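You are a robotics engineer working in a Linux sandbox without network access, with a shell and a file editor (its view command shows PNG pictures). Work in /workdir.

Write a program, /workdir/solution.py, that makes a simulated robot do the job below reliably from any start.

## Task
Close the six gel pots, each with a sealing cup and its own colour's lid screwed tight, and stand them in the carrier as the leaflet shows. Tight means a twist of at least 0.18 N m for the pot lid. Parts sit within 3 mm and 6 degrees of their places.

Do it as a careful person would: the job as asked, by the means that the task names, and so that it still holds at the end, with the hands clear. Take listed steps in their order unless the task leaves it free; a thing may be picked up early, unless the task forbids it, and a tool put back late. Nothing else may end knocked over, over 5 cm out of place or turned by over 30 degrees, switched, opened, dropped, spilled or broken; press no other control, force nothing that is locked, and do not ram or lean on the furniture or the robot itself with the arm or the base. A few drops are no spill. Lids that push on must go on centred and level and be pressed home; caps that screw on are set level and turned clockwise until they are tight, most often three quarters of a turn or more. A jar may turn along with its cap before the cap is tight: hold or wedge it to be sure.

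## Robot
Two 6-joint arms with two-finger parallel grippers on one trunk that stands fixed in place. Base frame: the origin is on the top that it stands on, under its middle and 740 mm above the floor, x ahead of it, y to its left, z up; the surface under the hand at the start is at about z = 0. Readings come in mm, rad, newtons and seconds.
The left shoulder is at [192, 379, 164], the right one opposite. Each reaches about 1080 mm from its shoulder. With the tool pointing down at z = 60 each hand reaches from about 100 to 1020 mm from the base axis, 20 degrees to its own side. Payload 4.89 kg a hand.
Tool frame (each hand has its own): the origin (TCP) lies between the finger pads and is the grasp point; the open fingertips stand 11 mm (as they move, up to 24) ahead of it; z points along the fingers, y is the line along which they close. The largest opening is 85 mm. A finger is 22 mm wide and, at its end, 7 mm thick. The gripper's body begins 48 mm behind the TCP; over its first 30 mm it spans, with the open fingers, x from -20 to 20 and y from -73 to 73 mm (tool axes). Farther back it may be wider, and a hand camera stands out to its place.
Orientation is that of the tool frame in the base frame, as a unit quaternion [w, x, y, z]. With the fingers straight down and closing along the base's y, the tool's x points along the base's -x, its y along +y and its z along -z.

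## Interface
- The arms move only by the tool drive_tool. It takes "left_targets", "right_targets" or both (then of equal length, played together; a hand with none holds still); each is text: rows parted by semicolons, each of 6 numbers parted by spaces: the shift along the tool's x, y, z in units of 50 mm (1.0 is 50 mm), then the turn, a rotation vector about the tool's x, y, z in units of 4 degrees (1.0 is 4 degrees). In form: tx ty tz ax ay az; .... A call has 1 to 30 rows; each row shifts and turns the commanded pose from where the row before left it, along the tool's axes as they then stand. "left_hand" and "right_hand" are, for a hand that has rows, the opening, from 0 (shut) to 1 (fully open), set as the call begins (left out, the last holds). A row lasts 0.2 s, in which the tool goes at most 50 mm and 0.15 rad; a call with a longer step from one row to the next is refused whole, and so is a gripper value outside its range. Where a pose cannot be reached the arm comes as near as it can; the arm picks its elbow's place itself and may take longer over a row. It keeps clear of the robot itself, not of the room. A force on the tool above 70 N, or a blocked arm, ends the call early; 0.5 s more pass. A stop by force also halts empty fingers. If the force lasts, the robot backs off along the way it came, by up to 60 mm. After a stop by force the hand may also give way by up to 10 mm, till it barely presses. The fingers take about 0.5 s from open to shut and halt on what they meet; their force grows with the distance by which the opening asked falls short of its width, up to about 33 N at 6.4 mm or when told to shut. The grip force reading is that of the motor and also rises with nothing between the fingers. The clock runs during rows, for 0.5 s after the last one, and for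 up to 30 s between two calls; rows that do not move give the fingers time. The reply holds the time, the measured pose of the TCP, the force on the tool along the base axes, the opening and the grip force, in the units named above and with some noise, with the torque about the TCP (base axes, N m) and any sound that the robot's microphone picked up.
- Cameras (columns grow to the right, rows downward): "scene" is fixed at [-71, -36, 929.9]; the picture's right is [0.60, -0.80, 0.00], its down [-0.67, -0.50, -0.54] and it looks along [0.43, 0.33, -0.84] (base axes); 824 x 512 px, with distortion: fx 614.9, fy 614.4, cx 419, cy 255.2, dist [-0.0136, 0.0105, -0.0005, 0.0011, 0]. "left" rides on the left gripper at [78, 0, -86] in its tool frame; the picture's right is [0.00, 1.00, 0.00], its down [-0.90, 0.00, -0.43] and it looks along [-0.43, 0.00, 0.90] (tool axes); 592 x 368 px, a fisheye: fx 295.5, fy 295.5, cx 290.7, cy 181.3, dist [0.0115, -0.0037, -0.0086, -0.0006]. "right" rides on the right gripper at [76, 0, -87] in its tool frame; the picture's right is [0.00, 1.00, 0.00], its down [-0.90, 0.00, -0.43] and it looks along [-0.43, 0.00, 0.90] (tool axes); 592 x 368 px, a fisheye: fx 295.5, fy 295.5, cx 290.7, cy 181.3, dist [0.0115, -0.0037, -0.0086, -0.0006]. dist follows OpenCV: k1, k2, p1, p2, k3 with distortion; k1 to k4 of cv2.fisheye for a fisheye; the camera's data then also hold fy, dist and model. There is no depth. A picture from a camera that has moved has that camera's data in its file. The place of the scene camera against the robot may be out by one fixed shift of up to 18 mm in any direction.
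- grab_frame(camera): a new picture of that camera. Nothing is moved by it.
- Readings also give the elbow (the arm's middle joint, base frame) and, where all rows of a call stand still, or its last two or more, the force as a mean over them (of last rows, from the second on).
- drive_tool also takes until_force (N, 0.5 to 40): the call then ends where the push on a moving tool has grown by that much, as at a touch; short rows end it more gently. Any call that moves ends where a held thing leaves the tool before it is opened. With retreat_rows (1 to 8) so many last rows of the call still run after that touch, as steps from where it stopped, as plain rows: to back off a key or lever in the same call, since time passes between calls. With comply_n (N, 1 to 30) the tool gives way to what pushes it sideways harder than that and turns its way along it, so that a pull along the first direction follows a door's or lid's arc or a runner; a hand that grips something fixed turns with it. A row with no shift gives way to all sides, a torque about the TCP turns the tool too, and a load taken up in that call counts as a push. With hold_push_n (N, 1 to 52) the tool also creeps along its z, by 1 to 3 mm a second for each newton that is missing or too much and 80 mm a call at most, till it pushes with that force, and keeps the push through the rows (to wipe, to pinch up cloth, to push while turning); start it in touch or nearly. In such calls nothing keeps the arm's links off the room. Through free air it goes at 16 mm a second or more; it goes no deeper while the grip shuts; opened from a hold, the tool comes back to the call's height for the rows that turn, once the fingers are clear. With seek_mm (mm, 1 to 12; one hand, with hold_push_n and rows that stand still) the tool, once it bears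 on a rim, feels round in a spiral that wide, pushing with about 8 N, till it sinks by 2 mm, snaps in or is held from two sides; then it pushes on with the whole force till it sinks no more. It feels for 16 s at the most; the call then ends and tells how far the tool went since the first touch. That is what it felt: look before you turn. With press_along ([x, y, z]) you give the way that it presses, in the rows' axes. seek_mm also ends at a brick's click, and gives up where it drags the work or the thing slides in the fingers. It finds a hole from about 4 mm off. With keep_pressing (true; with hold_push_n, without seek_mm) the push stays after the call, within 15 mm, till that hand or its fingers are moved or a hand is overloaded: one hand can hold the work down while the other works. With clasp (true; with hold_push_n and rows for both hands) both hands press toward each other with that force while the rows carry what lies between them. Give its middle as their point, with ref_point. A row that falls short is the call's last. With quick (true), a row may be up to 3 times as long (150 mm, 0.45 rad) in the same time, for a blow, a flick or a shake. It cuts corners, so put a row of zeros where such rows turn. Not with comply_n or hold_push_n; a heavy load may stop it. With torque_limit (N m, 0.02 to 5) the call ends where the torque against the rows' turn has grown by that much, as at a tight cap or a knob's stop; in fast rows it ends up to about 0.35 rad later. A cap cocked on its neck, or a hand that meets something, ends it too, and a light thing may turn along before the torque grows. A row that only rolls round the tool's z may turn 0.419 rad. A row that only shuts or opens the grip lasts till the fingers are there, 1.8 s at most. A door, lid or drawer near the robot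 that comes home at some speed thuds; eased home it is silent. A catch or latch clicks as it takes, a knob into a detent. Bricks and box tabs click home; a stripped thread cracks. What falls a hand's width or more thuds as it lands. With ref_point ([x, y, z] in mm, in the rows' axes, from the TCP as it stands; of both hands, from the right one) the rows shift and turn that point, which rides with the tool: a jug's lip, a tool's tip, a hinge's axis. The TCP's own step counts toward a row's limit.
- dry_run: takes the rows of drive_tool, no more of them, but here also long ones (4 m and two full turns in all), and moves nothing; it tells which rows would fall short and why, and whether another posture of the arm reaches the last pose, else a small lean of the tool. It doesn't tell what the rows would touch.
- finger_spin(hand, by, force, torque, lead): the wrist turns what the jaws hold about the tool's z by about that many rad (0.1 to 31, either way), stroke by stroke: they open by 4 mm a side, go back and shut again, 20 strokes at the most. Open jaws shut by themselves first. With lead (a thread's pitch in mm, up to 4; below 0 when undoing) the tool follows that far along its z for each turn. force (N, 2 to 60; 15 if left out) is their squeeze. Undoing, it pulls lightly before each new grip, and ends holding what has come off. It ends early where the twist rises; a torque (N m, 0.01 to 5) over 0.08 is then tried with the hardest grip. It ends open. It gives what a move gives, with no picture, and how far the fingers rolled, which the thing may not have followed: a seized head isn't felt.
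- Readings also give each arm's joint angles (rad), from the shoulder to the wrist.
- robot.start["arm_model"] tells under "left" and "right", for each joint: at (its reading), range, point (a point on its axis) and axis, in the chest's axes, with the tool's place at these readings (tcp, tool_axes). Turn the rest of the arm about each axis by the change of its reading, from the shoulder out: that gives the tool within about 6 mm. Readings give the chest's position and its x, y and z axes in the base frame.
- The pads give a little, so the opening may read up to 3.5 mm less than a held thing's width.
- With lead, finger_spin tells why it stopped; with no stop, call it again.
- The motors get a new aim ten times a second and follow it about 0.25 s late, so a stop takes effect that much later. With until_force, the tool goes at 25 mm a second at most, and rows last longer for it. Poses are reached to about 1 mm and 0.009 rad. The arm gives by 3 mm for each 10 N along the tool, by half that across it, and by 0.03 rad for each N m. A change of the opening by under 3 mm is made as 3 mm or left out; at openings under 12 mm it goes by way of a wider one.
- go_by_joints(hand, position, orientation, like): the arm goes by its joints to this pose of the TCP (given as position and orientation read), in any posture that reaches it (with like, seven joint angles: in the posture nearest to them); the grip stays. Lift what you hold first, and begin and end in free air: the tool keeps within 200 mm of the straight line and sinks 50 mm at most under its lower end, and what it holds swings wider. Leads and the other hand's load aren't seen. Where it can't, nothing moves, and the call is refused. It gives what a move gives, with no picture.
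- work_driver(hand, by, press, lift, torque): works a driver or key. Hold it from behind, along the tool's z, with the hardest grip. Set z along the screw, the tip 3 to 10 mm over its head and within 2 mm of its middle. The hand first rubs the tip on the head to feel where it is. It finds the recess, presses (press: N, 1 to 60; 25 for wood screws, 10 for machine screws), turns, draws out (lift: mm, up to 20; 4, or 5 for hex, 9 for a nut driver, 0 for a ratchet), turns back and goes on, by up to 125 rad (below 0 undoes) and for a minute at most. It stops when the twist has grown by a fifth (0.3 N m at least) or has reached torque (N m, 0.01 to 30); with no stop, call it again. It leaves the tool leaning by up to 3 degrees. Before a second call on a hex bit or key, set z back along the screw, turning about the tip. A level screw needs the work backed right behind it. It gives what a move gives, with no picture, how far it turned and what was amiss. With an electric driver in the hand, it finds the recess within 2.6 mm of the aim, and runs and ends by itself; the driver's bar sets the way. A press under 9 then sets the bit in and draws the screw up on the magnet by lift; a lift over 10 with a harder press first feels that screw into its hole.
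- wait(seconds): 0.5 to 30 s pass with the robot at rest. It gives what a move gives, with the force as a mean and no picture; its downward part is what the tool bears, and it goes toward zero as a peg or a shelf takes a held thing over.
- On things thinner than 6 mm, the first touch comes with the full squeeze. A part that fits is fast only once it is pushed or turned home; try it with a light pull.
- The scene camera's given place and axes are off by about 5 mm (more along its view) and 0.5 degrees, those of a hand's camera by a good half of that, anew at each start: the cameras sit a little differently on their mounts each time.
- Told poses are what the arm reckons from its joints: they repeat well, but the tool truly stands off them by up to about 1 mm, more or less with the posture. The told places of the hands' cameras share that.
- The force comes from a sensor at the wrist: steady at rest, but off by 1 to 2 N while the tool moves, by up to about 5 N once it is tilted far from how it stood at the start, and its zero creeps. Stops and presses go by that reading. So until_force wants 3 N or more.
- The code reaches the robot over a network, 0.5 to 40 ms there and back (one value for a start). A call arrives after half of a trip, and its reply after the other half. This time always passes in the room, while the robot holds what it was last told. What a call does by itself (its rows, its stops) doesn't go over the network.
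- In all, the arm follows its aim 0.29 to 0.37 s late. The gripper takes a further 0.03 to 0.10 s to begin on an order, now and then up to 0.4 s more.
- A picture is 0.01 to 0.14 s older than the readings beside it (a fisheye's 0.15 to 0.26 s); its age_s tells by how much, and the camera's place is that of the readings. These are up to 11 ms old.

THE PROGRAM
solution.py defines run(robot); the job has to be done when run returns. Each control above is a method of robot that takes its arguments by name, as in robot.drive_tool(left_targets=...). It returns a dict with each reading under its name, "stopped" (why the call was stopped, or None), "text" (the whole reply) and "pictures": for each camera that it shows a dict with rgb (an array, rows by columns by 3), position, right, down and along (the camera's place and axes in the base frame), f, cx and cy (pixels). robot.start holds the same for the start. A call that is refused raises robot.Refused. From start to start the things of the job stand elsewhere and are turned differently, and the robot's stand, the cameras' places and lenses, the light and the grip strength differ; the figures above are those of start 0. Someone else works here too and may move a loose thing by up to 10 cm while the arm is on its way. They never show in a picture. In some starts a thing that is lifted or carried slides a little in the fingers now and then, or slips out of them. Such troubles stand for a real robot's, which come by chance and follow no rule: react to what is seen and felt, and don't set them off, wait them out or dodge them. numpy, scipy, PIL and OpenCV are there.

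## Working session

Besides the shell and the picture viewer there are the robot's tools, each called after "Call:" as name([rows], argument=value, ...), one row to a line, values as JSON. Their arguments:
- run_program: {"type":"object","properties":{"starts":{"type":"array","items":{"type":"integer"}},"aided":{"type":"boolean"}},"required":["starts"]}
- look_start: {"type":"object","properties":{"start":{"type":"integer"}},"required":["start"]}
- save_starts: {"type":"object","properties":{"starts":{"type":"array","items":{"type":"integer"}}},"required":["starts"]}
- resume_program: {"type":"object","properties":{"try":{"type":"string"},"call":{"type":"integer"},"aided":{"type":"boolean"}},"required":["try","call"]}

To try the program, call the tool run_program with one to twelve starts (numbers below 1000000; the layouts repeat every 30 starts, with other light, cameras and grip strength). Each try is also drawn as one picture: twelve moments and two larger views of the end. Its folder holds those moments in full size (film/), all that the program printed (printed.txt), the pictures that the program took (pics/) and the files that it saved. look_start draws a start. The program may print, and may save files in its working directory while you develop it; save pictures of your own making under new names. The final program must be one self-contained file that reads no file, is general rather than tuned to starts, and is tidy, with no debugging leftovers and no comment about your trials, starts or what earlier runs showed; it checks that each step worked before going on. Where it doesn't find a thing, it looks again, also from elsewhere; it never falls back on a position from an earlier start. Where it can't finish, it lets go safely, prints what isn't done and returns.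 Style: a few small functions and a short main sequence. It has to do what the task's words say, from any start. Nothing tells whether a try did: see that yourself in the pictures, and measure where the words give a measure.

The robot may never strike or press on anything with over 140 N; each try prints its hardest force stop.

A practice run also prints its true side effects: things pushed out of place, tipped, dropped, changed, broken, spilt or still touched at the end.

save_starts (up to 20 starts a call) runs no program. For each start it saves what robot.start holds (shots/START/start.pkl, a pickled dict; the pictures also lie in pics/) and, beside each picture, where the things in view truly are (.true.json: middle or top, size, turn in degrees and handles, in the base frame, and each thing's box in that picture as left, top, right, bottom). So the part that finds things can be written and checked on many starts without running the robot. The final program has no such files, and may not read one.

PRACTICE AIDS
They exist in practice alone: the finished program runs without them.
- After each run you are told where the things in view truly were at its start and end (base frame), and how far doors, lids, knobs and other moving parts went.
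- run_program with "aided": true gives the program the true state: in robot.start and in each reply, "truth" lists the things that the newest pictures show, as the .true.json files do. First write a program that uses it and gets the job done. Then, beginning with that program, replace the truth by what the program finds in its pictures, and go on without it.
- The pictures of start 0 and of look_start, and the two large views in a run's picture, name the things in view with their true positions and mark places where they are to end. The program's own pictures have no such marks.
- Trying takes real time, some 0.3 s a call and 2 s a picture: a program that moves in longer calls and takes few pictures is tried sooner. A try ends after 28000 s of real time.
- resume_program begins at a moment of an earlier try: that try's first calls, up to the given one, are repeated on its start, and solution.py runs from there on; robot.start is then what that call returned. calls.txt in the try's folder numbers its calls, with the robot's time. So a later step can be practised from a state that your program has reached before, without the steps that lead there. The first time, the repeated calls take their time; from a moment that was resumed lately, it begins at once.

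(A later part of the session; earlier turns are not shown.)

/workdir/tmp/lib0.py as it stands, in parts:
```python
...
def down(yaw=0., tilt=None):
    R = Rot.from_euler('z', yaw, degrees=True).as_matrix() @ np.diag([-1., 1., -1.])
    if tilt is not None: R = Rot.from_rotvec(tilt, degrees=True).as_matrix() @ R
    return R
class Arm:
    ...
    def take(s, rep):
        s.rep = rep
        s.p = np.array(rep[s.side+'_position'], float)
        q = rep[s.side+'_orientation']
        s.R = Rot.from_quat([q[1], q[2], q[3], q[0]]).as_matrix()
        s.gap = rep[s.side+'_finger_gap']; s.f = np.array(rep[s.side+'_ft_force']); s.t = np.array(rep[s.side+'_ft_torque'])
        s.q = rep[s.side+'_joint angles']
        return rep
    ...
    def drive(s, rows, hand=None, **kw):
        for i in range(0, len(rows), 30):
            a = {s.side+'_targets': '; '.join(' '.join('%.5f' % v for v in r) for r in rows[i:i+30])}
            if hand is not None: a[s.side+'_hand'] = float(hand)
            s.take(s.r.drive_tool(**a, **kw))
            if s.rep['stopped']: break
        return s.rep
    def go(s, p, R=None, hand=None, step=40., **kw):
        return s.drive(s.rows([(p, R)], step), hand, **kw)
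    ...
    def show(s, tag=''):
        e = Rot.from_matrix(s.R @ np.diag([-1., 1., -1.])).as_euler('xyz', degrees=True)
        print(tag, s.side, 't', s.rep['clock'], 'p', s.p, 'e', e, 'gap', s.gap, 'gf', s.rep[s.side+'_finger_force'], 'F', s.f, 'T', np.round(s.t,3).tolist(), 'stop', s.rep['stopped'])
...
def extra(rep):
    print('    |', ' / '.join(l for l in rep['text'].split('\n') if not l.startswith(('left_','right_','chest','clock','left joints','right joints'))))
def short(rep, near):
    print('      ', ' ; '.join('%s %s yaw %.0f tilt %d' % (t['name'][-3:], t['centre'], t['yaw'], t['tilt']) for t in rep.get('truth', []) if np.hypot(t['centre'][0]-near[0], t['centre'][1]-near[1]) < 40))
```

Call:
resume_program(try="runs/009_start0", call=106, aided=true)

```text
start 0: the program ran to its end; ended at 157 s after 35 calls; force stops 0; side effects: pots lid3 is still touched; picture: runs/010_start0/film.png
truly, at the start (base frame, mm): peach gel pot middle [475.0, 536.0, 26.0], turned -27.0 degrees; sealing cup middle [226.0, 482.0, 12.0], turned 17.0 degrees; peach gel pot middle [375.0, 550.0, 26.0], turned -90.0 degrees; sealing cup middle [285.0, 7.0, 12.0], turned -4.0 degrees; lime gel pot middle [493.0, 616.0, 26.0], turned 161.0 degrees; sealing cup middle [220.0, 566.0, 12.0], turned -21.0 degrees; lime gel pot middle [375.0, 480.0, 26.0], turned -115.0 degrees; sealing cup middle [292.0, -75.0, 9.0], turned -87.0 degrees; plum gel pot middle [539.0, 727.0, 18.0], turned 133.0 degrees; sealing cup middle [256.0, 645.0, 12.0], turned -155.0 degrees; plum gel pot middle [375.0, 620.0, 26.0], turned -65.0 degrees; sealing cup middle [206.0, 44.0, 12.0], turned -175.0 degrees; pot lid middle [450.0, 50.0, 15.0], turned -90.0 degrees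; pot lid middle [375.0, -20.0, 15.0], turned -90.0 degrees; pot lid middle [489.0, 129.0, 15.0], turned -51.0 degrees; pot lid middle [375.0, 50.0, 15.0], turned -90.0 degrees
truly, at the end (base frame, mm): peach gel pot middle [475.0, 536.0, 26.0], turned -27.0 degrees; sealing cup middle [226.0, 482.0, 12.0], turned 17.0 degrees; peach gel pot middle [375.0, 550.0, 26.0], turned -90.0 degrees; lime gel pot middle [493.0, 616.0, 26.0], turned 161.0 degrees; sealing cup middle [220.0, 566.0, 12.0], turned -21.0 degrees; lime gel pot middle [339.0, 301.0, 32.0], turned 18.0 degrees; sealing cup middle [292.0, -75.0, 9.0], turned -88.0 degrees; plum gel pot middle [539.0, 727.0, 18.0], turned 133.0 degrees; sealing cup middle [256.0, 645.0, 12.0], turned -155.0 degrees; sealing cup middle [206.0, 44.0, 12.0], turned -175.0 degrees; pot lid middle [450.0, 50.0, 15.0], turned -90.0 degrees; pot lid middle [375.0, -20.0, 15.0], turned -90.0 degrees; pot lid middle [489.0, 129.0, 15.0], turned -51.0 degrees; pot lid middle [339.0, 301.0, 48.0], turned -50.0 degrees; pot lid middle [529.0, 16.0, 13.0], turned -30.0 degrees; pot lid middle [375.0, 120.0, 15.0], turned -90.0 degrees
 lid [339.0, 299.0, 48.0] yaw 170 tilt 0
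turn 10 left t 142.2 p [339.  300.7  68.2] e [-0.1   0.05 49.9 ] gap 51.7 gf 32.8 F [-0.5  0.6  9.3] T [0.0, 0.21, 0.04] stop None
       pot [338.0, 300.0, 32.0] yaw -143 tilt 0 ; lid [338.0, 300.0, 48.0] yaw 150 tilt 0
turn 10 left t 143.7 p [339.  300.9  68.2] e [-0.14 -0.08 29.91] gap 51.7 gf 32.6 F [-0.8  1.7 11.6] T [0.09, 0.11, 0.03] stop None
       pot [338.0, 300.0, 32.0] yaw -163 tilt 0 ; lid [338.0, 300.0, 48.0] yaw 130 tilt 0
turn 10 left t 145.2 p [339.1 301.   68. ] e [-0.14 -0.33  9.76] gap 51.7 gf 32.9 F [ 0.  -1.5  8.8] T [0.04, 0.19, 0.03] stop None
       pot [337.0, 301.0, 32.0] yaw 177 tilt 0 ; lid [338.0, 301.0, 48.0] yaw 109 tilt 0
turn 10 left t 146.7 p [339.3 300.9  68. ] e [ -0.07  -0.47 -10.1 ] gap 51.7 gf 32.2 F [ 2.  -0.1 10.7] T [0.04, 0.14, 0.03] stop None
       pot [338.0, 301.0, 32.0] yaw 157 tilt 0 ; lid [338.0, 301.0, 48.0] yaw 90 tilt 0
turn 10 left t 148.1 p [339.4 300.6  68. ] e [ -0.05  -0.25 -30.13] gap 51.7 gf 33.1 F [ 0.7 -0.8  8.9] T [-0.2, 0.13, 0.05] stop None
       pot [338.0, 301.0, 32.0] yaw 137 tilt 0 ; lid [338.0, 301.0, 48.0] yaw 70 tilt 0
turn 10 left t 149.6 p [339.4 300.5  67.9] e [ -0.11  -0.3  -50.05] gap 51.7 gf 32.9 F [-1.1 -3.1 11.9] T [0.02, 0.16, 0.11] stop None
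       pot [338.0, 301.0, 32.0] yaw 117 tilt 0 ; lid [338.0, 301.0, 48.0] yaw 50 tilt 0
turn 10 left t 151.0 p [338.8 300.2  67.9] e [ -0.15  -0.39 -70.21] gap 51.7 gf 32.6 F [-0.5 -2.6  9.5] T [-0.04, 0.11, 0.08] stop None
       pot [338.0, 302.0, 32.0] yaw 97 tilt 0 ; lid [338.0, 302.0, 48.0] yaw 30 tilt 0
turn 10 left t 152.5 p [338.3 300.2  67.8] e [  0.    -0.32 -90.  ] gap 51.7 gf 32.7 F [-0.6 -1.6  9.4] T [0.05, 0.17, 0.05] stop None
       pot [338.0, 302.0, 32.0] yaw 78 tilt 0 ; lid [338.0, 302.0, 48.0] yaw 10 tilt 0
turn 10 left t 154.0 p [338.5 300.2  67.8] e [  -0.07   -0.09 -110.2 ] gap 51.7 gf 32.6 F [-1.5  0.8  9.9] T [-0.01, 0.25, 0.06] stop None
       pot [338.0, 302.0, 32.0] yaw 57 tilt 0 ; lid [338.0, 302.0, 48.0] yaw -10 tilt 0
turn 10 left t 155.4 p [338.3 300.6  67.8] e [  -0.1    -0.21 -130.1 ] gap 51.7 gf 32.2 F [-1.9 -1.8  9.6] T [0.0, 0.16, 0.06] stop None
       pot [339.0, 302.0, 32.0] yaw 38 tilt 0 ; lid [339.0, 302.0, 48.0] yaw -30 tilt 0
turn 10 left t 156.9 p [338.6 300.6  67.8] e [  -0.14   -0.08 -150.2 ] gap 51.7 gf 32.8 F [-1.5 -0.3  9.7] T [0.01, 0.19, 0.05] stop None
       pot [339.0, 301.0, 32.0] yaw 18 tilt 0 ; lid [339.0, 301.0, 48.0] yaw -50 tilt 0
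[]
```

```bash
cd /workdir; D=$(ls -d runs/* | tail -1); echo $D; cut -c1-250 $D/printed.txt | head -22; tail -1 $D/calls.txt
```

```text
runs/010_start0
open left t 126.5 p [339.7 300.4  68. ] e [ -0.19  -0.13 -70.21] gap 62.3 gf 0.0 F [ 1.1 -0.2  0.3] T [0.03, 0.18, 0.0] stop None
back left t 133.4 p [338.1 300.9  68.5] e [ -0.25   0.05 149.84] gap 62.3 gf 0.1 F [0.2 0.4 0.4] T [-0.06, 0.02, -0.02] stop None
closed left t 134.9 p [338.  300.9  68.8] e [ -0.14   0.08 149.84] gap 51.7 gf 32.9 F [0.2 0.6 0.2] T [-0.09, 0.06, -0.01] stop None
       pot [339.0, 300.0, 32.0] yaw -120 tilt 0 ; lid [339.0, 300.0, 48.0] yaw -111 tilt 0
turn 10 left t 136.4 p [338.7 300.9  68.4] e [ -0.05   0.1  129.95] gap 51.7 gf 32.9 F [-1.7  1.   9.5] T [-0.08, 0.09, 0.0] stop None
       pot [339.0, 300.0, 32.0] yaw -121 tilt 0 ; lid [339.0, 300.0, 48.0] yaw -130 tilt 0
turn 10 left t 137.8 p [339.  300.9  68.2] e [ -0.16   0.03 109.95] gap 51.7 gf 32.7 F [-0.4  2.2 12.2] T [-0.02, 0.21, 0.02] stop None
       pot [339.0, 300.0, 32.0] yaw -122 tilt 0 ; lid [339.0, 300.0, 48.0] yaw -150 tilt 0
turn 10 left t 139.3 p [339.1 300.9  68.1] e [-0.41  0.08 90.  ] gap 51.7 gf 32.8 F [2.3 0.  8.8] T [-0.11, 0.21, 0.0] stop None
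       pot [339.0, 300.0, 32.0] yaw -122 tilt 0 ; lid [339.0, 300.0, 48.0] yaw -170 tilt 0
turn 10 left t 140.8 p [339.3 300.4  68.2] e [-0.16 -0.03 70.05] gap 51.7 gf 32.5 F [ 1.3 -1.1 11.1] T [-0.05, 0.11, 0.08] stop None
       pot [339.0, 299.0, 32.0] yaw -125 tilt 0 ; lid [339.0, 299.0, 48.0] yaw 170 tilt 0
turn 10 left t 142.2 p [339.  300.7  68.2] e [-0.1   0.05 49.9 ] gap 51.7 gf 32.8 F [-0.5  0.6  9.3] T [0.0, 0.21, 0.04] stop None
       pot [338.0, 300.0, 32.0] yaw -143 tilt 0 ; lid [338.0, 300.0, 48.0] yaw 150 tilt 0
turn 10 left t 143.7 p [339.  300.9  68.2] e [-0.14 -0.08 29.91] gap 51.7 gf 32.6 F [-0.8  1.7 11.6] T [0.09, 0.11, 0.03] stop None
       pot [338.0, 300.0, 32.0] yaw -163 tilt 0 ; lid [338.0, 300.0, 48.0] yaw 130 tilt 0
turn 10 left t 145.2 p [339.1 301.   68. ] e [-0.14 -0.33  9.76] gap 51.7 gf 32.9 F [ 0.  -1.5  8.8] T [0.04, 0.19, 0.03] stop None
       pot [337.0, 301.0, 32.0] yaw 177 tilt 0 ; lid [338.0, 301.0, 48.0] yaw 109 tilt 0
turn 10 left t 146.7 p [339.3 300.9  68. ] e [ -0.07  -0.47 -10.1 ] gap 51.7 gf 32.2 F [ 2.  -0.1 10.7] T [0.04, 0.14, 0.03] stop None
       pot [338.0, 301.0, 32.0] yaw 157 tilt 0 ; lid [338.0, 301.0, 48.0] yaw 90 tilt 0
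turn 10 left t 148.1 p [339.4 300.6  68. ] e [ -0.05  -0.25 -30.13] gap 51.7 gf 33.1 F [ 0.7 -0.8  8.9] T [-0.2, 0.13, 0.05] stop None
       pot [338.0, 301.0, 32.0] yaw 137 tilt 0 ; lid [338.0, 301.0, 48.0] yaw 70 tilt 0
141 156.9 s grab_frame
```

```bash
cd /workdir; cat tmp/lib0.py > solution.py; cat >> solution.py <<'E'
def both(robot, H):
    short(robot.grab_frame(camera='left'), H)
def run(robot):
    L, R = Arm(robot, 'left'), Arm(robot, 'right')
    H = [338.5, 300.7]
    L.drive([Z]*3, hand=62/85)
    L.go(H+[68], down(-30)); L.go(H+[68], down(60)); L.take(robot.wait(seconds=1)); L.show('back')
    L.drive([Z]*3, hand=0); L.take(robot.wait(seconds=1)); L.show('closed'); both(robot, H)
    for push in (20, 28):
        for i in range(2):
            L.drive([np.array([0,0,0,0,0,1.])]*3+[Z]*1, hold_push_n=push); L.show('turn %d' % push)
        both(robot, H)
    L.drive([Z]*3, hold_push_n=20); L.show('p20')
    for i in range(6):
        L.drive([np.array([0,1.2/50,0,0,0,0])]+[Z]*2); L.show('side')
        L.drive([np.array([0,0,0,0,0,1.])]*2); L.show('   twist')
        both(robot, H)
        if np.hypot(*L.f[:2]) > 35: break
    L.drive([Z]*3, hand=62/85); L.go(H+[150], down(0))
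    rep = robot.grab_frame(camera='left'); print([t for t in rep['truth'] if 'carrier' in t['name']])
E
```

```text
(no output)
```

Call:
resume_program(try="runs/010_start0", call=141, aided=true)

```text
start 0: the program ran to its end; ended at 195 s after 35 calls; force stops 0; side effects: none; picture: runs/011_start0/film.png
truly, at the start (base frame, mm): peach gel pot middle [475.0, 536.0, 26.0], turned -27.0 degrees; sealing cup middle [226.0, 482.0, 12.0], turned 17.0 degrees; peach gel pot middle [375.0, 550.0, 26.0], turned -90.0 degrees; sealing cup middle [285.0, 7.0, 12.0], turned -4.0 degrees; lime gel pot middle [493.0, 616.0, 26.0], turned 161.0 degrees; sealing cup middle [220.0, 566.0, 12.0], turned -21.0 degrees; lime gel pot middle [375.0, 480.0, 26.0], turned -115.0 degrees; sealing cup middle [292.0, -75.0, 9.0], turned -87.0 degrees; plum gel pot middle [539.0, 727.0, 18.0], turned 133.0 degrees; sealing cup middle [256.0, 645.0, 12.0], turned -155.0 degrees; plum gel pot middle [375.0, 620.0, 26.0], turned -65.0 degrees; sealing cup middle [206.0, 44.0, 12.0], turned -175.0 degrees; pot lid middle [450.0, 50.0, 15.0], turned -90.0 degrees; pot lid middle [375.0, -20.0, 15.0], turned -90.0 degrees; pot lid middle [489.0, 129.0, 15.0], turned -51.0 degrees; pot lid middle [375.0, 50.0, 15.0], turned -90.0 degrees
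truly, at the end (base frame, mm): peach gel pot middle [475.0, 536.0, 26.0], turned -27.0 degrees; sealing cup middle [226.0, 482.0, 12.0], turned 17.0 degrees; peach gel pot middle [375.0, 550.0, 26.0], turned -90.0 degrees; lime gel pot middle [493.0, 616.0, 26.0], turned 161.0 degrees; sealing cup middle [220.0, 566.0, 12.0], turned -21.0 degrees; lime gel pot middle [339.0, 303.0, 32.0], turned -73.0 degrees; sealing cup middle [292.0, -75.0, 8.0], turned -88.0 degrees; plum gel pot middle [539.0, 727.0, 18.0], turned 133.0 degrees; sealing cup middle [256.0, 645.0, 12.0], turned -155.0 degrees; plum gel pot middle [375.0, 620.0, 26.0], turned -65.0 degrees; sealing cup middle [206.0, 44.0, 12.0], turned -175.0 degrees; pot lid middle [450.0, 50.0, 15.0], turned -90.0 degrees; pot lid middle [375.0, -20.0, 15.0], turned -90.0 degrees; pot lid middle [489.0, 129.0, 15.0], turned -51.0 degrees; pot lid middle [339.0, 303.0, 48.0], turned -144.0 degrees; pot lid middle [529.0, 16.0, 13.0], turned -30.0 degrees
eft t 176.0 p [339.2 301.   67.8] e [-0.16 -0.44 12.74] gap 52.4 gf 32.5 F [-4.7  1.9 26.3] T [0.02, 0.17, 0.19] stop None
       pot [340.0, 301.0, 32.0] yaw -26 tilt 0 ; lid [340.0, 301.0, 48.0] yaw -96 tilt 0
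p20 left t 177.3 p [339.2 301.   67.8] e [-0.18 -0.56 12.4 ] gap 52.4 gf 32.9 F [-0.9 -0.3 18.3] T [0.0, 0.1, 0.02] stop None
side left t 178.5 p [339.2 301.3  67.8] e [-0.29 -0.55 12.18] gap 52.4 gf 32.3 F [-1.4 -4.6 17.6] T [-0.07, 0.08, -0.05] stop None
   twist left t 179.6 p [338.9 301.4  67.8] e [-0.25 -0.45  4.82] gap 52.4 gf 32.9 F [-1.8 -1.  17.7] T [0.02, 0.05, 0.18] stop None
       pot [340.0, 302.0, 32.0] yaw -34 tilt 0 ; lid [340.0, 302.0, 48.0] yaw -104 tilt 0
side left t 180.9 p [339.1 301.3  67.8] e [-0.35 -0.1   4.24] gap 52.4 gf 32.1 F [-1.4 -5.  17.8] T [-0.06, -0.04, -0.02] stop None
   twist left t 181.9 p [338.5 301.6  67.8] e [-0.23 -0.12 -3.44] gap 52.4 gf 32.6 F [-3.  -3.8 17.1] T [-0.05, 0.04, 0.22] stop None
       pot [339.0, 302.0, 32.0] yaw -42 tilt 0 ; lid [339.0, 302.0, 48.0] yaw -113 tilt 0
side left t 183.2 p [338.8 301.9  67.8] e [-0.34 -0.13 -3.78] gap 52.4 gf 32.7 F [-3.1 -7.8 17.5] T [-0.06, 0.04, 0.05] stop None
   twist left t 184.3 p [338.4 302.1  67.8] e [ -0.44  -0.16 -11.48] gap 52.4 gf 32.8 F [-3.1 -7.9 18. ] T [-0.3, 0.12, 0.23] stop None
       pot [339.0, 302.0, 32.0] yaw -50 tilt 0 ; lid [339.0, 302.0, 48.0] yaw -120 tilt 0
side left t 185.6 p [338.5 302.5  67.8] e [ -0.46  -0.05 -11.82] gap 52.4 gf 32.6 F [-4.8 -9.2 19.2] T [-0.31, 0.16, 0.07] stop None
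   twist left t 186.7 p [338.4 302.7  67.8] e [ -0.45  -0.08 -19.23] gap 52.4 gf 32.7 F [ -5.  -10.7  18.5] T [-0.27, 0.27, 0.32] stop None
       pot [339.0, 302.0, 32.0] yaw -57 tilt 0 ; lid [339.0, 303.0, 48.0] yaw -128 tilt 0
side left t 187.9 p [338.7 303.   67.8] e [ -0.55  -0.21 -19.7 ] gap 52.4 gf 32.4 F [ -2.5 -12.5  18.3] T [-0.3, 0.19, 0.11] stop None
   twist left t 189.0 p [338.3 303.4  67.8] e [ -0.61  -0.38 -27.18] gap 52.4 gf 32.1 F [ -3.5 -14.   18.5] T [-0.25, 0.25, 0.34] stop None
       pot [339.0, 303.0, 32.0] yaw -65 tilt 0 ; lid [339.0, 303.0, 48.0] yaw -136 tilt 0
side left t 190.2 p [338.7 303.8  67.8] e [ -0.72  -0.41 -27.76] gap 52.4 gf 32.7 F [ -4.8 -15.1  18.7] T [-0.26, 0.2, 0.09] stop None
   twist left t 191.3 p [339.2 304.2  67.9] e [ -1.02  -0.56 -34.91] gap 52.4 gf 32.6 F [ -4.9 -15.1  19.3] T [-0.34, 0.24, 0.35] stop None
       pot [339.0, 303.0, 32.0] yaw -73 tilt 1 ; lid [339.0, 304.0, 48.0] yaw -144 tilt 1
[]
```

```bash
cd /workdir; D=$(ls -d runs/* | tail -1); echo $D; cut -c1-250 $D/printed.txt | head -16; tail -1 $D/calls.txt
```

```text
runs/011_start0
back left t 167.2 p [338.1 300.6  68.5] e [-0.06 -0.1  60.1 ] gap 61.9 gf 0.0 F [0.1 0.5 0.1] T [-0.07, 0.01, 0.01] stop None
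closed left t 170.2 p [338.3 300.6  68.8] e [ 0.14 -0.21 60.1 ] gap 52.4 gf 32.6 F [ 0.4 -0.2  3.6] T [0.03, 0.16, -0.02] stop None
       pot [339.0, 302.0, 32.0] yaw 18 tilt 0 ; lid [339.0, 302.0, 48.0] yaw -50 tilt 0 ; ier [371.0, 301.0, 16.0] yaw -90 tilt 0
turn 20 left t 171.7 p [339.  300.4  68.4] e [ 0.16 -0.2  48.67] gap 52.4 gf 32.8 F [-3.2 -2.8 21.2] T [-0.06, 0.31, 0.23] stop None
turn 20 left t 173.1 p [338.7 300.7  68.5] e [ 0.18 -0.18 36.36] gap 52.4 gf 32.8 F [-4.7  0.2 19.1] T [-0.01, 0.22, 0.17] stop None
       pot [339.0, 302.0, 32.0] yaw -5 tilt 0 ; lid [339.0, 302.0, 48.0] yaw -74 tilt 0 ; ier [371.0, 301.0, 16.0] yaw -90 tilt 0
turn 28 left t 174.6 p [339.2 300.5  68.1] e [ 0.09 -0.14 24.82] gap 52.4 gf 33.3 F [-4.4  1.  26.6] T [0.02, 0.26, 0.27] stop None
turn 28 left t 176.0 p [339.2 301.   67.8] e [-0.16 -0.44 12.74] gap 52.4 gf 32.5 F [-4.7  1.9 26.3] T [0.02, 0.17, 0.19] stop None
       pot [340.0, 301.0, 32.0] yaw -26 tilt 0 ; lid [340.0, 301.0, 48.0] yaw -96 tilt 0
p20 left t 177.3 p [339.2 301.   67.8] e [-0.18 -0.56 12.4 ] gap 52.4 gf 32.9 F [-0.9 -0.3 18.3] T [0.0, 0.1, 0.02] stop None
side left t 178.5 p [339.2 301.3  67.8] e [-0.29 -0.55 12.18] gap 52.4 gf 32.3 F [-1.4 -4.6 17.6] T [-0.07, 0.08, -0.05] stop None
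   twist left t 179.6 p [338.9 301.4  67.8] e [-0.25 -0.45  4.82] gap 52.4 gf 32.9 F [-1.8 -1.  17.7] T [0.02, 0.05, 0.18] stop None
       pot [340.0, 302.0, 32.0] yaw -34 tilt 0 ; lid [340.0, 302.0, 48.0] yaw -104 tilt 0
side left t 180.9 p [339.1 301.3  67.8] e [-0.35 -0.1   4.24] gap 52.4 gf 32.1 F [-1.4 -5.  17.8] T [-0.06, -0.04, -0.02] stop None
   twist left t 181.9 p [338.5 301.6  67.8] e [-0.23 -0.12 -3.44] gap 52.4 gf 32.6 F [-3.  -3.8 17.1] T [-0.05, 0.04, 0.22] stop None
       pot [339.0, 302.0, 32.0] yaw -42 tilt 0 ; lid [339.0, 302.0, 48.0] yaw -113 tilt 0
176 195.3 s grab_frame
```

```bash
cd /workdir; cat tmp/lib0.py > solution.py; cat >> solution.py <<'E'
def both(robot, H):
    short(robot.grab_frame(camera='left'), H)
def run(robot):
    L, R = Arm(robot, 'left'), Arm(robot, 'right')
    H = [339, 301]
    L.drive([Z]*3, hand=62/85)
    L.go(H+[95], down(0)); L.go(H+[88], down(150), hand=36/85); L.go(H+[84], down(150)); L.show('back')
    L.go(H+[70], down(150), step=1, until_force=4); L.show('touch')
    L.drive([Z]*5, hold_push_n=40); L.show('press'); both(robot, H)
    for i in range(12):
        L.drive([np.array([0,0,0,0,0,2.5])]*3, hold_push_n=40, torque_limit=0.3); L.show('turn'); both(robot, H)
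        if L.rep['stopped']: extra(L.rep); break
    for push in (40, 50):
        L.drive([np.array([0,0,0,0,0,.75])]*4, hold_push_n=push); L.show('more %d' % push); extra(L.rep); both(robot, H)
    L.drive([np.array([0,0,-.1,0,0,0])]*4); L.show('up'); both(robot, H)
    L.go(H+[84], None);  L.go(H+[70], None, step=1, until_force=4); L.show('touch')
    for push in (20, 28, 36, 44, 50):
        L.drive([Z]*3, hold_push_n=push)
        L.drive([np.array([0,0,0,0,0,-.75])]*4, hold_push_n=push); L.show('undo %d' % push); both(robot, H)
    L.drive([np.array([0,0,-.2,0,0,0])]*4); L.go(H+[150], down(0), hand=1); print([t for t in robot.grab_frame(camera='left')['truth'] if 'carrier' in t['name']])
E
```

```text
(no output)
```

Call:
resume_program(try="runs/008_start0", call=79, aided=true)

```text
start 0: the program ran to its end; ended at 165 s after 55 calls; force stops 0; side effects: none; picture: runs/012_start0/film.png
truly, at the start (base frame, mm): peach gel pot middle [475.0, 536.0, 26.0], turned -27.0 degrees; sealing cup middle [226.0, 482.0, 12.0], turned 17.0 degrees; peach gel pot middle [375.0, 550.0, 26.0], turned -90.0 degrees; sealing cup middle [285.0, 7.0, 12.0], turned -4.0 degrees; lime gel pot middle [493.0, 616.0, 26.0], turned 161.0 degrees; sealing cup middle [220.0, 566.0, 12.0], turned -21.0 degrees; lime gel pot middle [375.0, 480.0, 26.0], turned -115.0 degrees; sealing cup middle [292.0, -75.0, 9.0], turned -87.0 degrees; plum gel pot middle [539.0, 727.0, 18.0], turned 133.0 degrees; sealing cup middle [256.0, 645.0, 12.0], turned -155.0 degrees; plum gel pot middle [375.0, 620.0, 26.0], turned -65.0 degrees; sealing cup middle [206.0, 44.0, 12.0], turned -175.0 degrees; pot lid middle [450.0, 50.0, 15.0], turned -90.0 degrees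; pot lid middle [375.0, -20.0, 15.0], turned -90.0 degrees; pot lid middle [489.0, 129.0, 15.0], turned -51.0 degrees; pot lid middle [375.0, 50.0, 15.0], turned -90.0 degrees
truly, at the end (base frame, mm): peach gel pot middle [475.0, 536.0, 26.0], turned -27.0 degrees; sealing cup middle [226.0, 482.0, 12.0], turned 17.0 degrees; peach gel pot middle [375.0, 550.0, 26.0], turned -90.0 degrees; lime gel pot middle [493.0, 616.0, 26.0], turned 161.0 degrees; sealing cup middle [220.0, 566.0, 12.0], turned -21.0 degrees; lime gel pot middle [341.0, 301.0, 32.0], turned -113.0 degrees; sealing cup middle [292.0, -75.0, 9.0], turned -88.0 degrees; plum gel pot middle [539.0, 727.0, 18.0], turned 133.0 degrees; sealing cup middle [256.0, 645.0, 12.0], turned -155.0 degrees; plum gel pot middle [375.0, 620.0, 26.0], turned -65.0 degrees; sealing cup middle [206.0, 44.0, 12.0], turned -175.0 degrees; pot lid middle [450.0, 50.0, 15.0], turned -90.0 degrees; pot lid middle [375.0, -20.0, 15.0], turned -90.0 degrees; pot lid middle [489.0, 129.0, 15.0], turned -51.0 degrees; pot lid middle [341.0, 301.0, 48.0], turned -157.0 degrees; pot lid middle [529.0, 16.0, 13.0], turned -30.0 degrees
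 167 tilt 0
    | stopped in row 3 (left hand): the torque grew by the amount asked; the commanded pose is now the measured one
more 40 left t 135.3 p [342.7 301.2  74.9] e [  -0.32    0.26 -168.18] gap 35.9 gf 10.2 F [-2.1 -0.4 35.6] T [-0.09, 0.23, -0.01] stop None
    | 
       pot [341.0, 301.0, 32.0] yaw -120 tilt 0 ; lid [341.0, 301.0, 47.0] yaw 166 tilt 0
more 50 left t 136.3 p [343.4 300.6  70.9] e [  -0.45    0.14 -172.43] gap 44.8 gf 21.8 F [-2.6  1.6 47.7] T [0.09, 0.29, 0.1] stop None
    | left hand out of reach, approached as far as the arm can: row 2 (row 2: joint 6 at its end (1 is at the shoulder); short by 0.0 mm and 0.017 rad)
       pot [341.0, 301.0, 32.0] yaw -120 tilt 0 ; lid [341.0, 301.0, 47.0] yaw 165 tilt 0
up left t 138.8 p [340.9 300.8  77.1] e [  -0.45    0.14 -172.78] gap 33.2 gf 0.0 F [0.3 0.4 4.1] T [-0.05, 0.13, -0.03] stop stopped in row 4 (left hand): the held thing left the tool; the commanded pose is now the measured one
       pot [340.0, 301.0, 32.0] yaw -120 tilt 0 ; lid [340.0, 301.0, 48.0] yaw 165 tilt 0
touch left t 142.9 p [339.2 300.7  77.3] e [  -0.34    0.02 -172.78] gap 35.5 gf 0.1 F [ 0.7 -0.1  1.6] T [0.02, 0.1, 0.01] stop stopped in row 10 (left hand): the force on the tool changed by as much as was asked; the commanded pose now lies on the row's line, as far along as the tool got
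undo 20 left t 146.2 p [340.4 300.2  77. ] e [  -0.26    0.51 -161.  ] gap 34.0 gf 4.4 F [-0.9  0.1 19.5] T [-0.05, 0.18, 0.0] stop None
       pot [341.0, 301.0, 32.0] yaw -118 tilt 0 ; lid [341.0, 301.0, 48.0] yaw 168 tilt 0
undo 28 left t 149.1 p [341.5 300.1  76.7] e [  -0.32    0.56 -149.26] gap 34.0 gf 4.9 F [-1.6  0.4 28. ] T [0.13, 0.23, -0.23] stop None
       pot [341.0, 301.0, 32.0] yaw -116 tilt 0 ; lid [341.0, 301.0, 47.0] yaw 170 tilt 0
undo 36 left t 151.9 p [341.6 300.3  76.6] e [  -0.32    0.74 -137.04] gap 34.4 gf 6.2 F [-0.9 -0.9 34.4] T [-0.03, 0.38, -0.07] stop None
       pot [341.0, 301.0, 32.0] yaw -115 tilt 0 ; lid [341.0, 301.0, 48.0] yaw -178 tilt 0
undo 44 left t 155.6 p [341.6 300.6  77. ] e [  -0.19    0.62 -124.87] gap 30.8 gf 15.1 F [-7.3  2.1 47.7] T [-0.1, 0.3, -0.1] stop None
       pot [341.0, 301.0, 32.0] yaw -114 tilt 0 ; lid [341.0, 301.0, 47.0] yaw -166 tilt 0
undo 50 left t 159.7 p [342.1 300.4  76.2] e [  -0.22    0.7  -113.  ] gap 36.5 gf 13.9 F [-3.7  0.5 48.3] T [-0.08, 0.59, 0.01] stop None
       pot [341.0, 301.0, 32.0] yaw -113 tilt 0 ; lid [341.0, 301.0, 48.0] yaw -154 tilt 0
[]
```

```bash
cd /workdir; D=$(ls -d runs/* | tail -1); echo $D; cut -c1-150 $D/printed.txt | head -24; tail -1 $D/calls.txt
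```

```text
runs/012_start0
back left t 107.1 p [338.1 300.5  83.5] e [  0.03  -0.11 150.09] gap 36.5 gf 0.0 F [0.8 0.7 0.8] T [-0.08, 0.14, 0.0] stop None
touch left t 108.8 p [338.8 301.   79.6] e [  0.     0.   150.09] gap 36.5 gf 0.0 F [1.  0.8 1.3] T [-0.11, 0.14, 0.01] stop stopped in row 6 (left ha
press left t 111.2 p [340.2 301.7  77.1] e [ -0.11  -0.03 150.09] gap 41.6 gf 13.5 F [-4.   2.8 35.6] T [0.02, 0.08, 0.0] stop None
       pot [339.0, 300.0, 32.0] yaw -118 tilt 0 ; lid [339.0, 300.0, 50.0] yaw 109 tilt 0
turn left t 113.1 p [341.3 301.2  78.1] e [ -0.06   0.1  119.74] gap 35.5 gf 9.0 F [-2.7  1.6 41.6] T [-0.07, 0.29, -0.01] stop None
       pot [339.0, 300.0, 32.0] yaw -118 tilt 0 ; lid [339.0, 300.0, 50.0] yaw 79 tilt 0
turn left t 115.8 p [341.6 300.5  75.1] e [-0.32 -0.   89.84] gap 46.4 gf 23.4 F [-5.5 -1.3 48. ] T [-0.11, 0.23, -0.01] stop None
       pot [339.0, 301.0, 32.0] yaw -118 tilt 0 ; lid [339.0, 301.0, 49.0] yaw 49 tilt 0
turn left t 117.7 p [341.3 300.3  77.9] e [-0.36  0.07 59.9 ] gap 34.8 gf 9.3 F [-4.5 -3.9 43.3] T [-0.1, 0.37, -0.02] stop None
       pot [339.0, 301.0, 32.0] yaw -118 tilt 0 ; lid [340.0, 301.0, 49.0] yaw 19 tilt 0
turn left t 119.6 p [340.5 299.8  77.1] e [-0.5  -0.1  30.02] gap 37.2 gf 12.4 F [-5.8 -3.4 48.6] T [-0.17, 0.36, 0.01] stop None
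       pot [340.0, 301.0, 32.0] yaw -119 tilt 0 ; lid [340.0, 301.0, 49.0] yaw -11 tilt 0
turn left t 121.5 p [340.  300.6  77.5] e [-0.69 -0.23  0.12] gap 33.6 gf 3.0 F [-3.6 -2.6 37.5] T [-0.43, 0.22, -0.01] stop None
       pot [340.0, 301.0, 32.0] yaw -119 tilt 0 ; lid [340.0, 301.0, 49.0] yaw -41 tilt 0
turn left t 123.4 p [340.3 300.6  75.2] e [ -0.69  -0.07 -30.02] gap 43.1 gf 11.8 F [-5.6 -1.9 36.2] T [-0.29, 0.38, 0.0] stop None
       pot [340.0, 301.0, 32.0] yaw -119 tilt 0 ; lid [340.0, 301.0, 48.0] yaw -71 tilt 0
turn left t 125.3 p [339.9 300.8  76.6] e [ -0.35  -0.07 -60.1 ] gap 35.9 gf 9.1 F [-5.5  0.2 42.3] T [-0.22, 0.6, -0.02] stop None
       pot [340.0, 301.0, 32.0] yaw -119 tilt 0 ; lid [340.0, 301.0, 48.0] yaw -101 tilt 0
turn left t 127.7 p [340.  300.9  73.8] e [ -0.24  -0.08 -89.84] gap 46.0 gf 11.5 F [-5.  0. 34.] T [-0.08, 0.43, 0.01] stop None
       pot [340.0, 301.0, 32.0] yaw -119 tilt 0 ; lid [340.0, 301.0, 48.0] yaw -131 tilt 0
turn left t 129.6 p [340.4 301.1  75.9] e [  -0.31   -0.08 -120.1 ] gap 37.6 gf 9.3 F [-4.9 -0.7 39.7] T [0.05, 0.45, -0.05] stop None
       pot [340.0, 301.0, 32.0] yaw -120 tilt 0 ; lid [340.0, 301.0, 48.0] yaw -161 tilt 0
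turn left t 131.6 p [340.4 301.4  75.9] e [  -0.22    0.06 -149.87] gap 36.9 gf 10.1 F [-6.1 -1.  42.1] T [-0.02, 0.37, 0.16] stop None
       pot [340.0, 301.0, 32.0] yaw -120 tilt 0 ; lid [340.0, 301.0, 47.0] yaw 169 tilt 0
134 164.5 s grab_frame
```

```bash
cd /workdir; grep -n " 139.3" runs/010_start0/calls.txt; cat tmp/lib0.py > solution.py; cat >> solution.py <<'E'
def both(robot, H, tag):
    T = robot.grab_frame(camera='left')['truth']
    g = lambda n: [t for t in T if n in t['name'] and np.hypot(t['centre'][0]-H[0], t['centre'][1]-H[1]) < 20][0]
    print('   >>', tag, 'pot', g('gel')['centre'][:2], g('gel')['yaw'], 'rel', (g('lid')['yaw']-g('gel')['yaw']+180) % 360-180)
def brief(L, tag):
    print(tag, L.p, 'gap', L.gap, 'F', L.f, 'Tz', L.t[2], (L.rep['stopped'] or '')[28:60])
def top(L, robot, H, gap, depth):
    L.drive([np.array([0,0,-.2,0,0,0])]*2, hand=62/85) if L.gap > 50 else None
    L.go(H+[90], None); L.go(H+[84], down(0), hand=gap/85); L.go(H+[84], down(0))
    L.go(H+[70], down(0), step=1, until_force=4)
    L.drive([np.array([0,0,depth/200,0,0,0])]*4); brief(L, 'press gap %d' % gap)
def undo(L, robot, H):
    L.drive([np.array([0,0,-.2,0,0,0])]*2); top(L, robot, H, 36, 15)
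    L.drive([np.array([0,0,0,0,0,-1.5])]*5); L.drive([np.array([0,0,-.2,0,0,0])]*3); both(robot, H, 'undone')
def run(robot):
    L, R = Arm(robot, 'left'), Arm(robot, 'right')
    H = [339, 300.3]
    L.drive([Z]*3, hand=62/85)
    for gap in (28, 35):
        top(L, robot, H, gap, 13)
        for i in range(5):
            L.drive([np.array([0,0,0,0,0,1.])]*3); brief(L, '  twist')
        L.drive([np.array([0,0,-.2,0,0,0])]*3); both(robot, H, 'top %d' % gap)
        undo(L, robot, H)
    L.go(H+[90], None, hand=62/85); L.go(H+[68], down(0)); L.go(H+[68], down(0)); L.drive([Z]*3, hand=0)
    L.drive([np.array([0,0,8/100,0,0,0])]*2); brief(L, 'side grip')
    for i in range(4):
        L.drive([np.array([0,0,0,0,0,1.])]*3); brief(L, '  twist')
    both(robot, H, 'side')
    L.drive([np.array([0,2.5/50,0,0,0,0])]); L.drive([np.array([0,0,0,0,0,1.])]*3); brief(L, '  wedge'); both(robot, H, 'wedge')
    L.drive([np.array([0,-2.5/50,-8/50,0,0,0])]); L.drive([Z]*3, hand=62/85); L.go(H+[150], down(0), hand=1); both(robot, H, 'end')
E
```

```text
116:116 139.3 s drive_tool
117:117 139.3 s grab_frame
```

Call:
resume_program(try="runs/010_start0", call=117, aided=true)

```text
start 0: the program ran to its end; ended at 219 s after 61 calls; force stops 0; side effects: none; picture: runs/013_start0/film.png
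truly, at the start (base frame, mm): peach gel pot middle [475.0, 536.0, 26.0], turned -27.0 degrees; sealing cup middle [226.0, 482.0, 12.0], turned 17.0 degrees; peach gel pot middle [375.0, 550.0, 26.0], turned -90.0 degrees; sealing cup middle [285.0, 7.0, 12.0], turned -4.0 degrees; lime gel pot middle [493.0, 616.0, 26.0], turned 161.0 degrees; sealing cup middle [220.0, 566.0, 12.0], turned -21.0 degrees; lime gel pot middle [375.0, 480.0, 26.0], turned -115.0 degrees; sealing cup middle [292.0, -75.0, 9.0], turned -87.0 degrees; plum gel pot middle [539.0, 727.0, 18.0], turned 133.0 degrees; sealing cup middle [256.0, 645.0, 12.0], turned -155.0 degrees; plum gel pot middle [375.0, 620.0, 26.0], turned -65.0 degrees; sealing cup middle [206.0, 44.0, 12.0], turned -175.0 degrees; pot lid middle [450.0, 50.0, 15.0], turned -90.0 degrees; pot lid middle [375.0, -20.0, 15.0], turned -90.0 degrees; pot lid middle [489.0, 129.0, 15.0], turned -51.0 degrees; pot lid middle [375.0, 50.0, 15.0], turned -90.0 degrees
truly, at the end (base frame, mm): peach gel pot middle [476.0, 536.0, 26.0], turned -27.0 degrees; sealing cup middle [227.0, 482.0, 12.0], turned 17.0 degrees; peach gel pot middle [376.0, 550.0, 26.0], turned -90.0 degrees; lime gel pot middle [494.0, 616.0, 26.0], turned 161.0 degrees; sealing cup middle [221.0, 566.0, 12.0], turned -21.0 degrees; lime gel pot middle [340.0, 299.0, 32.0], turned -162.0 degrees; sealing cup middle [292.0, -75.0, 8.0], turned -88.0 degrees; plum gel pot middle [539.0, 727.0, 18.0], turned 133.0 degrees; sealing cup middle [257.0, 645.0, 12.0], turned -155.0 degrees; plum gel pot middle [376.0, 620.0, 26.0], turned -65.0 degrees; sealing cup middle [206.0, 44.0, 12.0], turned -175.0 degrees; pot lid middle [450.0, 50.0, 15.0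], turned -90.0 degrees; pot lid middle [375.0, -20.0, 15.0], turned -90.0 degrees; pot lid middle [489.0, 129.0, 15.0], turned -51.0 degrees; pot lid middle [340.0, 299.0, 48.0], turned 123.0 degrees; pot lid middle [529.0, 16.0, 13.0], turned -30.0 degrees
press gap 28 [339.3 299.8  74.9] gap 40.9 F [-9.1 -0.4 32.2] Tz -0.01 
  twist [339.5 299.9  77.5] gap 26.8 F [-6.8  1.8 35.1] Tz -0.01 
  twist [339.7 300.   77.5] gap 26.4 F [-6.5  2.4 34.7] Tz 0.26 
  twist [341.1 299.9  77.5] gap 25.3 F [-2.5  0.9 33.2] Tz 0.23 
  twist [341.9 299.2  77.4] gap 25.3 F [ 0.5 -1.8 33.1] Tz 0.23 
  twist [341.7 298.3  77.4] gap 25.6 F [ 1.3 -4.9 32.3] Tz 0.24 
   >> top 28 pot [340.0, 301.0] -128.0 rel -73.0
press gap 36 [339.5 299.8  75.5] gap 40.5 F [-13.1   1.1  47.5] Tz 0.0 
   >> undone pot [340.0, 300.0] -127.0 rel -45.0
press gap 35 [339.1 300.2  76.9] gap 32.9 F [-6.6  0.6 34.4] Tz 0.02 
  twist [339.4 300.7  76.7] gap 32.9 F [-7.6  2.3 35.6] Tz 0.03 
  twist [339.6 300.8  76.7] gap 32.9 F [-6.4  3.3 35.9] Tz 0.11 
  twist [340.6 300.4  76.6] gap 33.2 F [-2.7  0.6 34. ] Tz 0.28 
  twist [341.7 299.8  76.5] gap 33.6 F [ 0.2 -1.1 32.4] Tz 0.26 
  twist [341.2 299.7  75.5] gap 36.5 F [-0.1 -1.  29.7] Tz 0.01 
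   >> top 35 pot [341.0, 301.0] -132.0 rel -74.0
press gap 36 [339.6 300.   75.6] gap 40.9 F [-11.7   0.   37.6] Tz 0.05 
   >> undone pot [341.0, 301.0] -131.0 rel -46.0
side grip [339.7 300.4  68.4] gap 52.1 F [-5.8  0.3 24.4] Tz -0.01 
  twist [339.7 300.5  68.3] gap 52.1 F [-4.8  3.1 24. ] Tz 0.04 
  twist [339.9 300.7  68. ] gap 52.1 F [-4.5  2.5 23.9] Tz 0.14 
  twist [340.4 301.1  68.2] gap 52.1 F [-3.8  3.  23.9] Tz 0.3 
  twist [340.7 300.8  68.2] gap 52.1 F [-1.9  4.1 23. ] Tz 0.29 
   >> side pot [342.0, 300.0] -149.0 rel -75.0
  wedge [341.1 302.5  68.1] gap 52.1 F [-6.4  0.8 25.3] Tz 0.35 
   >> wedge pot [342.0, 301.0] -161.0 rel -75.0
   >> end pot [340.0, 299.0] -162.0 rel -75.0
```

```bash
cd /workdir; cat > tmp/motion0.py <<'E'
import cv2
import numpy as np
from scipy.spatial.transform import Rotation
np.set_printoptions(precision=2, suppress=True, linewidth=160)
UP = np.array([0.0, 0.0, 1.0])
FINGERS_DOWN = np.diag([-1.0, 1.0, -1.0])
STILL = np.zeros(6)
def turn(v): return Rotation.from_rotvec(v).as_matrix()
def pose(point, yaw=0.0, lean=(0.0, 0.0)): return np.array([*point, yaw, *lean], float)
def axes_of(p): return turn([p[4], p[5], 0.0]) @ turn(p[3] * UP) @ FINGERS_DOWN
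def lean_to(n):
    a = np.cross(UP, n)
    return a[:2] * np.arctan2(np.linalg.norm(a), n[2]) / max(np.linalg.norm(a), 1e-9)
def wrap(a): return (a + np.pi) % (2 * np.pi) - np.pi
class Hand:
    def __init__(self, robot, side):
        self.robot, self.side = robot, side
        self.base = np.array([60., 420. if side == 'left' else -420.])
        self.read(robot.start)
    def read(self, reply):
        get = lambda name: np.array(reply[f"{self.side}_{name}"], float)
        self.reply, self.stopped = reply, reply["stopped"]
        self.point, self.joints = get("position"), get("joint angles")
        self.axes = Rotation.from_quat(np.roll(get("orientation"), -1)).as_matrix()
        self.gap, self.grip = float(get("finger_gap")), float(get("finger_force"))
        self.force, self.torque = get("ft_force"), get("ft_torque")
        lean = lean_to(-self.axes[:, 2])
        flat = turn([*lean, 0.0]).T @ self.axes @ FINGERS_DOWN
        hint = self.joints[-1] - self.joints[0]
        self.pose = pose(self.point, hint + wrap(np.arctan2(flat[1, 0], flat[0, 0]) - hint), lean)
    def between(self, a, b, share):
        p = a + share * (b - a)
        u, v = a[:2] - self.base, b[:2] - self.base
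        start = np.arctan2(u[1], u[0])
        angle = start + share * wrap(np.arctan2(v[1], v[0]) - start)
        p[:2] = self.base + ((1 - share) * np.hypot(*u) + share * np.hypot(*v)) * np.array([np.cos(angle), np.sin(angle)])
        return p
    def rows(self, stops, step, swing=0.14):
        rows, last = [], self.pose
        for stop in stops:
            way = np.array([self.between(last, stop, s) for s in np.linspace(0, 1, 9)])
            length = 8 * np.linalg.norm(np.diff(way[:, :3], axis=0), axis=1).max()
            angle = abs(stop[3] - last[3]) + np.linalg.norm(stop[4:] - last[4:])
            count = int(np.ceil(max(length / step, angle / swing, 1e-6)))
            way = [self.between(last, stop, s) for s in np.linspace(0, 1, count + 1)]
            for a, b in zip(way, way[1:]):
                frame = axes_of(a).T
                rows.append(np.r_[frame @ (b[:3] - a[:3]), Rotation.from_matrix(frame @ axes_of(b)).as_rotvec()])
            last = stop
        return rows
    def text(self, rows):
        units = np.r_[[50.0] * 3, [np.radians(4)] * 3]
        return {f"{self.side}_targets": "; ".join(" ".join(f"{v:.5f}" for v in row / units) for row in rows)}
    def drive(self, rows, gap=None, **options):
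        if gap is not None: options[f"{self.side}_hand"] = gap / 85
        for i in range(0, len(rows), 30):
            self.read(self.robot.drive_tool(**self.text(rows[i:i + 30]), **options))
            if self.stopped: break
    def move(self, *stops, step=45.0, gap=None, **options):
        self.drive(self.rows(stops, step) + ([] if options else [STILL]), gap, **options)
    def reaches(self, *stops):
        self.why = self.robot.dry_run(**self.text(self.rows(stops, 110.0, 0.6)))["text"]
        return "fall short" not in self.why
    def look(self): return self.robot.grab_frame(camera=self.side)
E
cat tmp/motion0.py > solution.py; cat >> solution.py <<'E'
def run(robot):
    L = Hand(robot, 'left'); H = [340, 299.5]
    def rel():
        T = robot.grab_frame(camera='left')['truth']
        g = lambda n: [t for t in T if n in t['name'] and np.hypot(t['centre'][0]-H[0], t['centre'][1]-H[1]) < 20][0]
        return g('gel')['yaw'], (g('lid')['yaw']-g('gel')['yaw']+180) % 360-180
    L.move(pose(H+[68]), gap=62); L.move(pose(H+[68])); L.drive([STILL]*3, 0); L.drive([np.r_[0,0,4,0,0,0]]*2)
    out = []
    for i in range(10):
        L.drive([np.r_[0,0,0,0,0,-np.radians(1)]]*1); out.append(float(L.torque[2]))
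    print('undo', out, L.force, rel())
    L.drive([np.r_[0,0,-8,0,0,0]]); L.drive([STILL]*3, 62); L.move(pose(H+[200]), gap=85)
    for tgt in ([412,375,90],[337,225,70],[375,50,60],[450,620,100]):
        L.move(pose([*tgt[:2],150])); out = []
        for k in range(4):
            L.move(pose(tgt)); out.append('%s %.1f' % (L.point-tgt, np.degrees(np.linalg.norm(L.pose[3:]))))
        print('conv', ' | '.join(out)); L.move(pose([*tgt[:2],150]))
    L.move(pose([350,560,200]))
    for c in ([198,484],[202,441],[206,456],[212,560],[230,398],[242,445],[298,465],[298,531],[225,591],[208,635],[256,525]):
        d = np.array(c)-L.base; az0 = np.arctan2(d[1], d[0]); line = '%s r=%.0f ' % (c, np.hypot(*d))
        for daz in (-40, 0, 40):
            for flip in (0, 1):
                az = az0+np.radians(daz); best = None
                for lean in (0, 12, 24, 36, 48):
                    a = np.radians(lean); n = np.array([np.cos(az)*np.sin(a), np.sin(az)*np.sin(a), np.cos(a)])
                    yaw = az-flip*np.pi
                    g = np.r_[c, 12]+20*n
                    if L.reaches(pose(g+70*n+40*UP, yaw, lean_to(n)), pose(g+50*n, yaw, lean_to(n)), pose(g, yaw, lean_to(n))): best = lean; break
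                line += ' %+d%s:%s' % (daz, 'io'[flip], best)
        print(line)
    for c in ([337,375,62],[337,375,45],[412,375,62],[320,390,62],[300,400,62]):
        print(c, [int(L.reaches(pose([*c[:2],150], np.radians(y)), pose(c, np.radians(y)))) for y in range(-150, 181, 30)])
E
```

```text
(no output)
```

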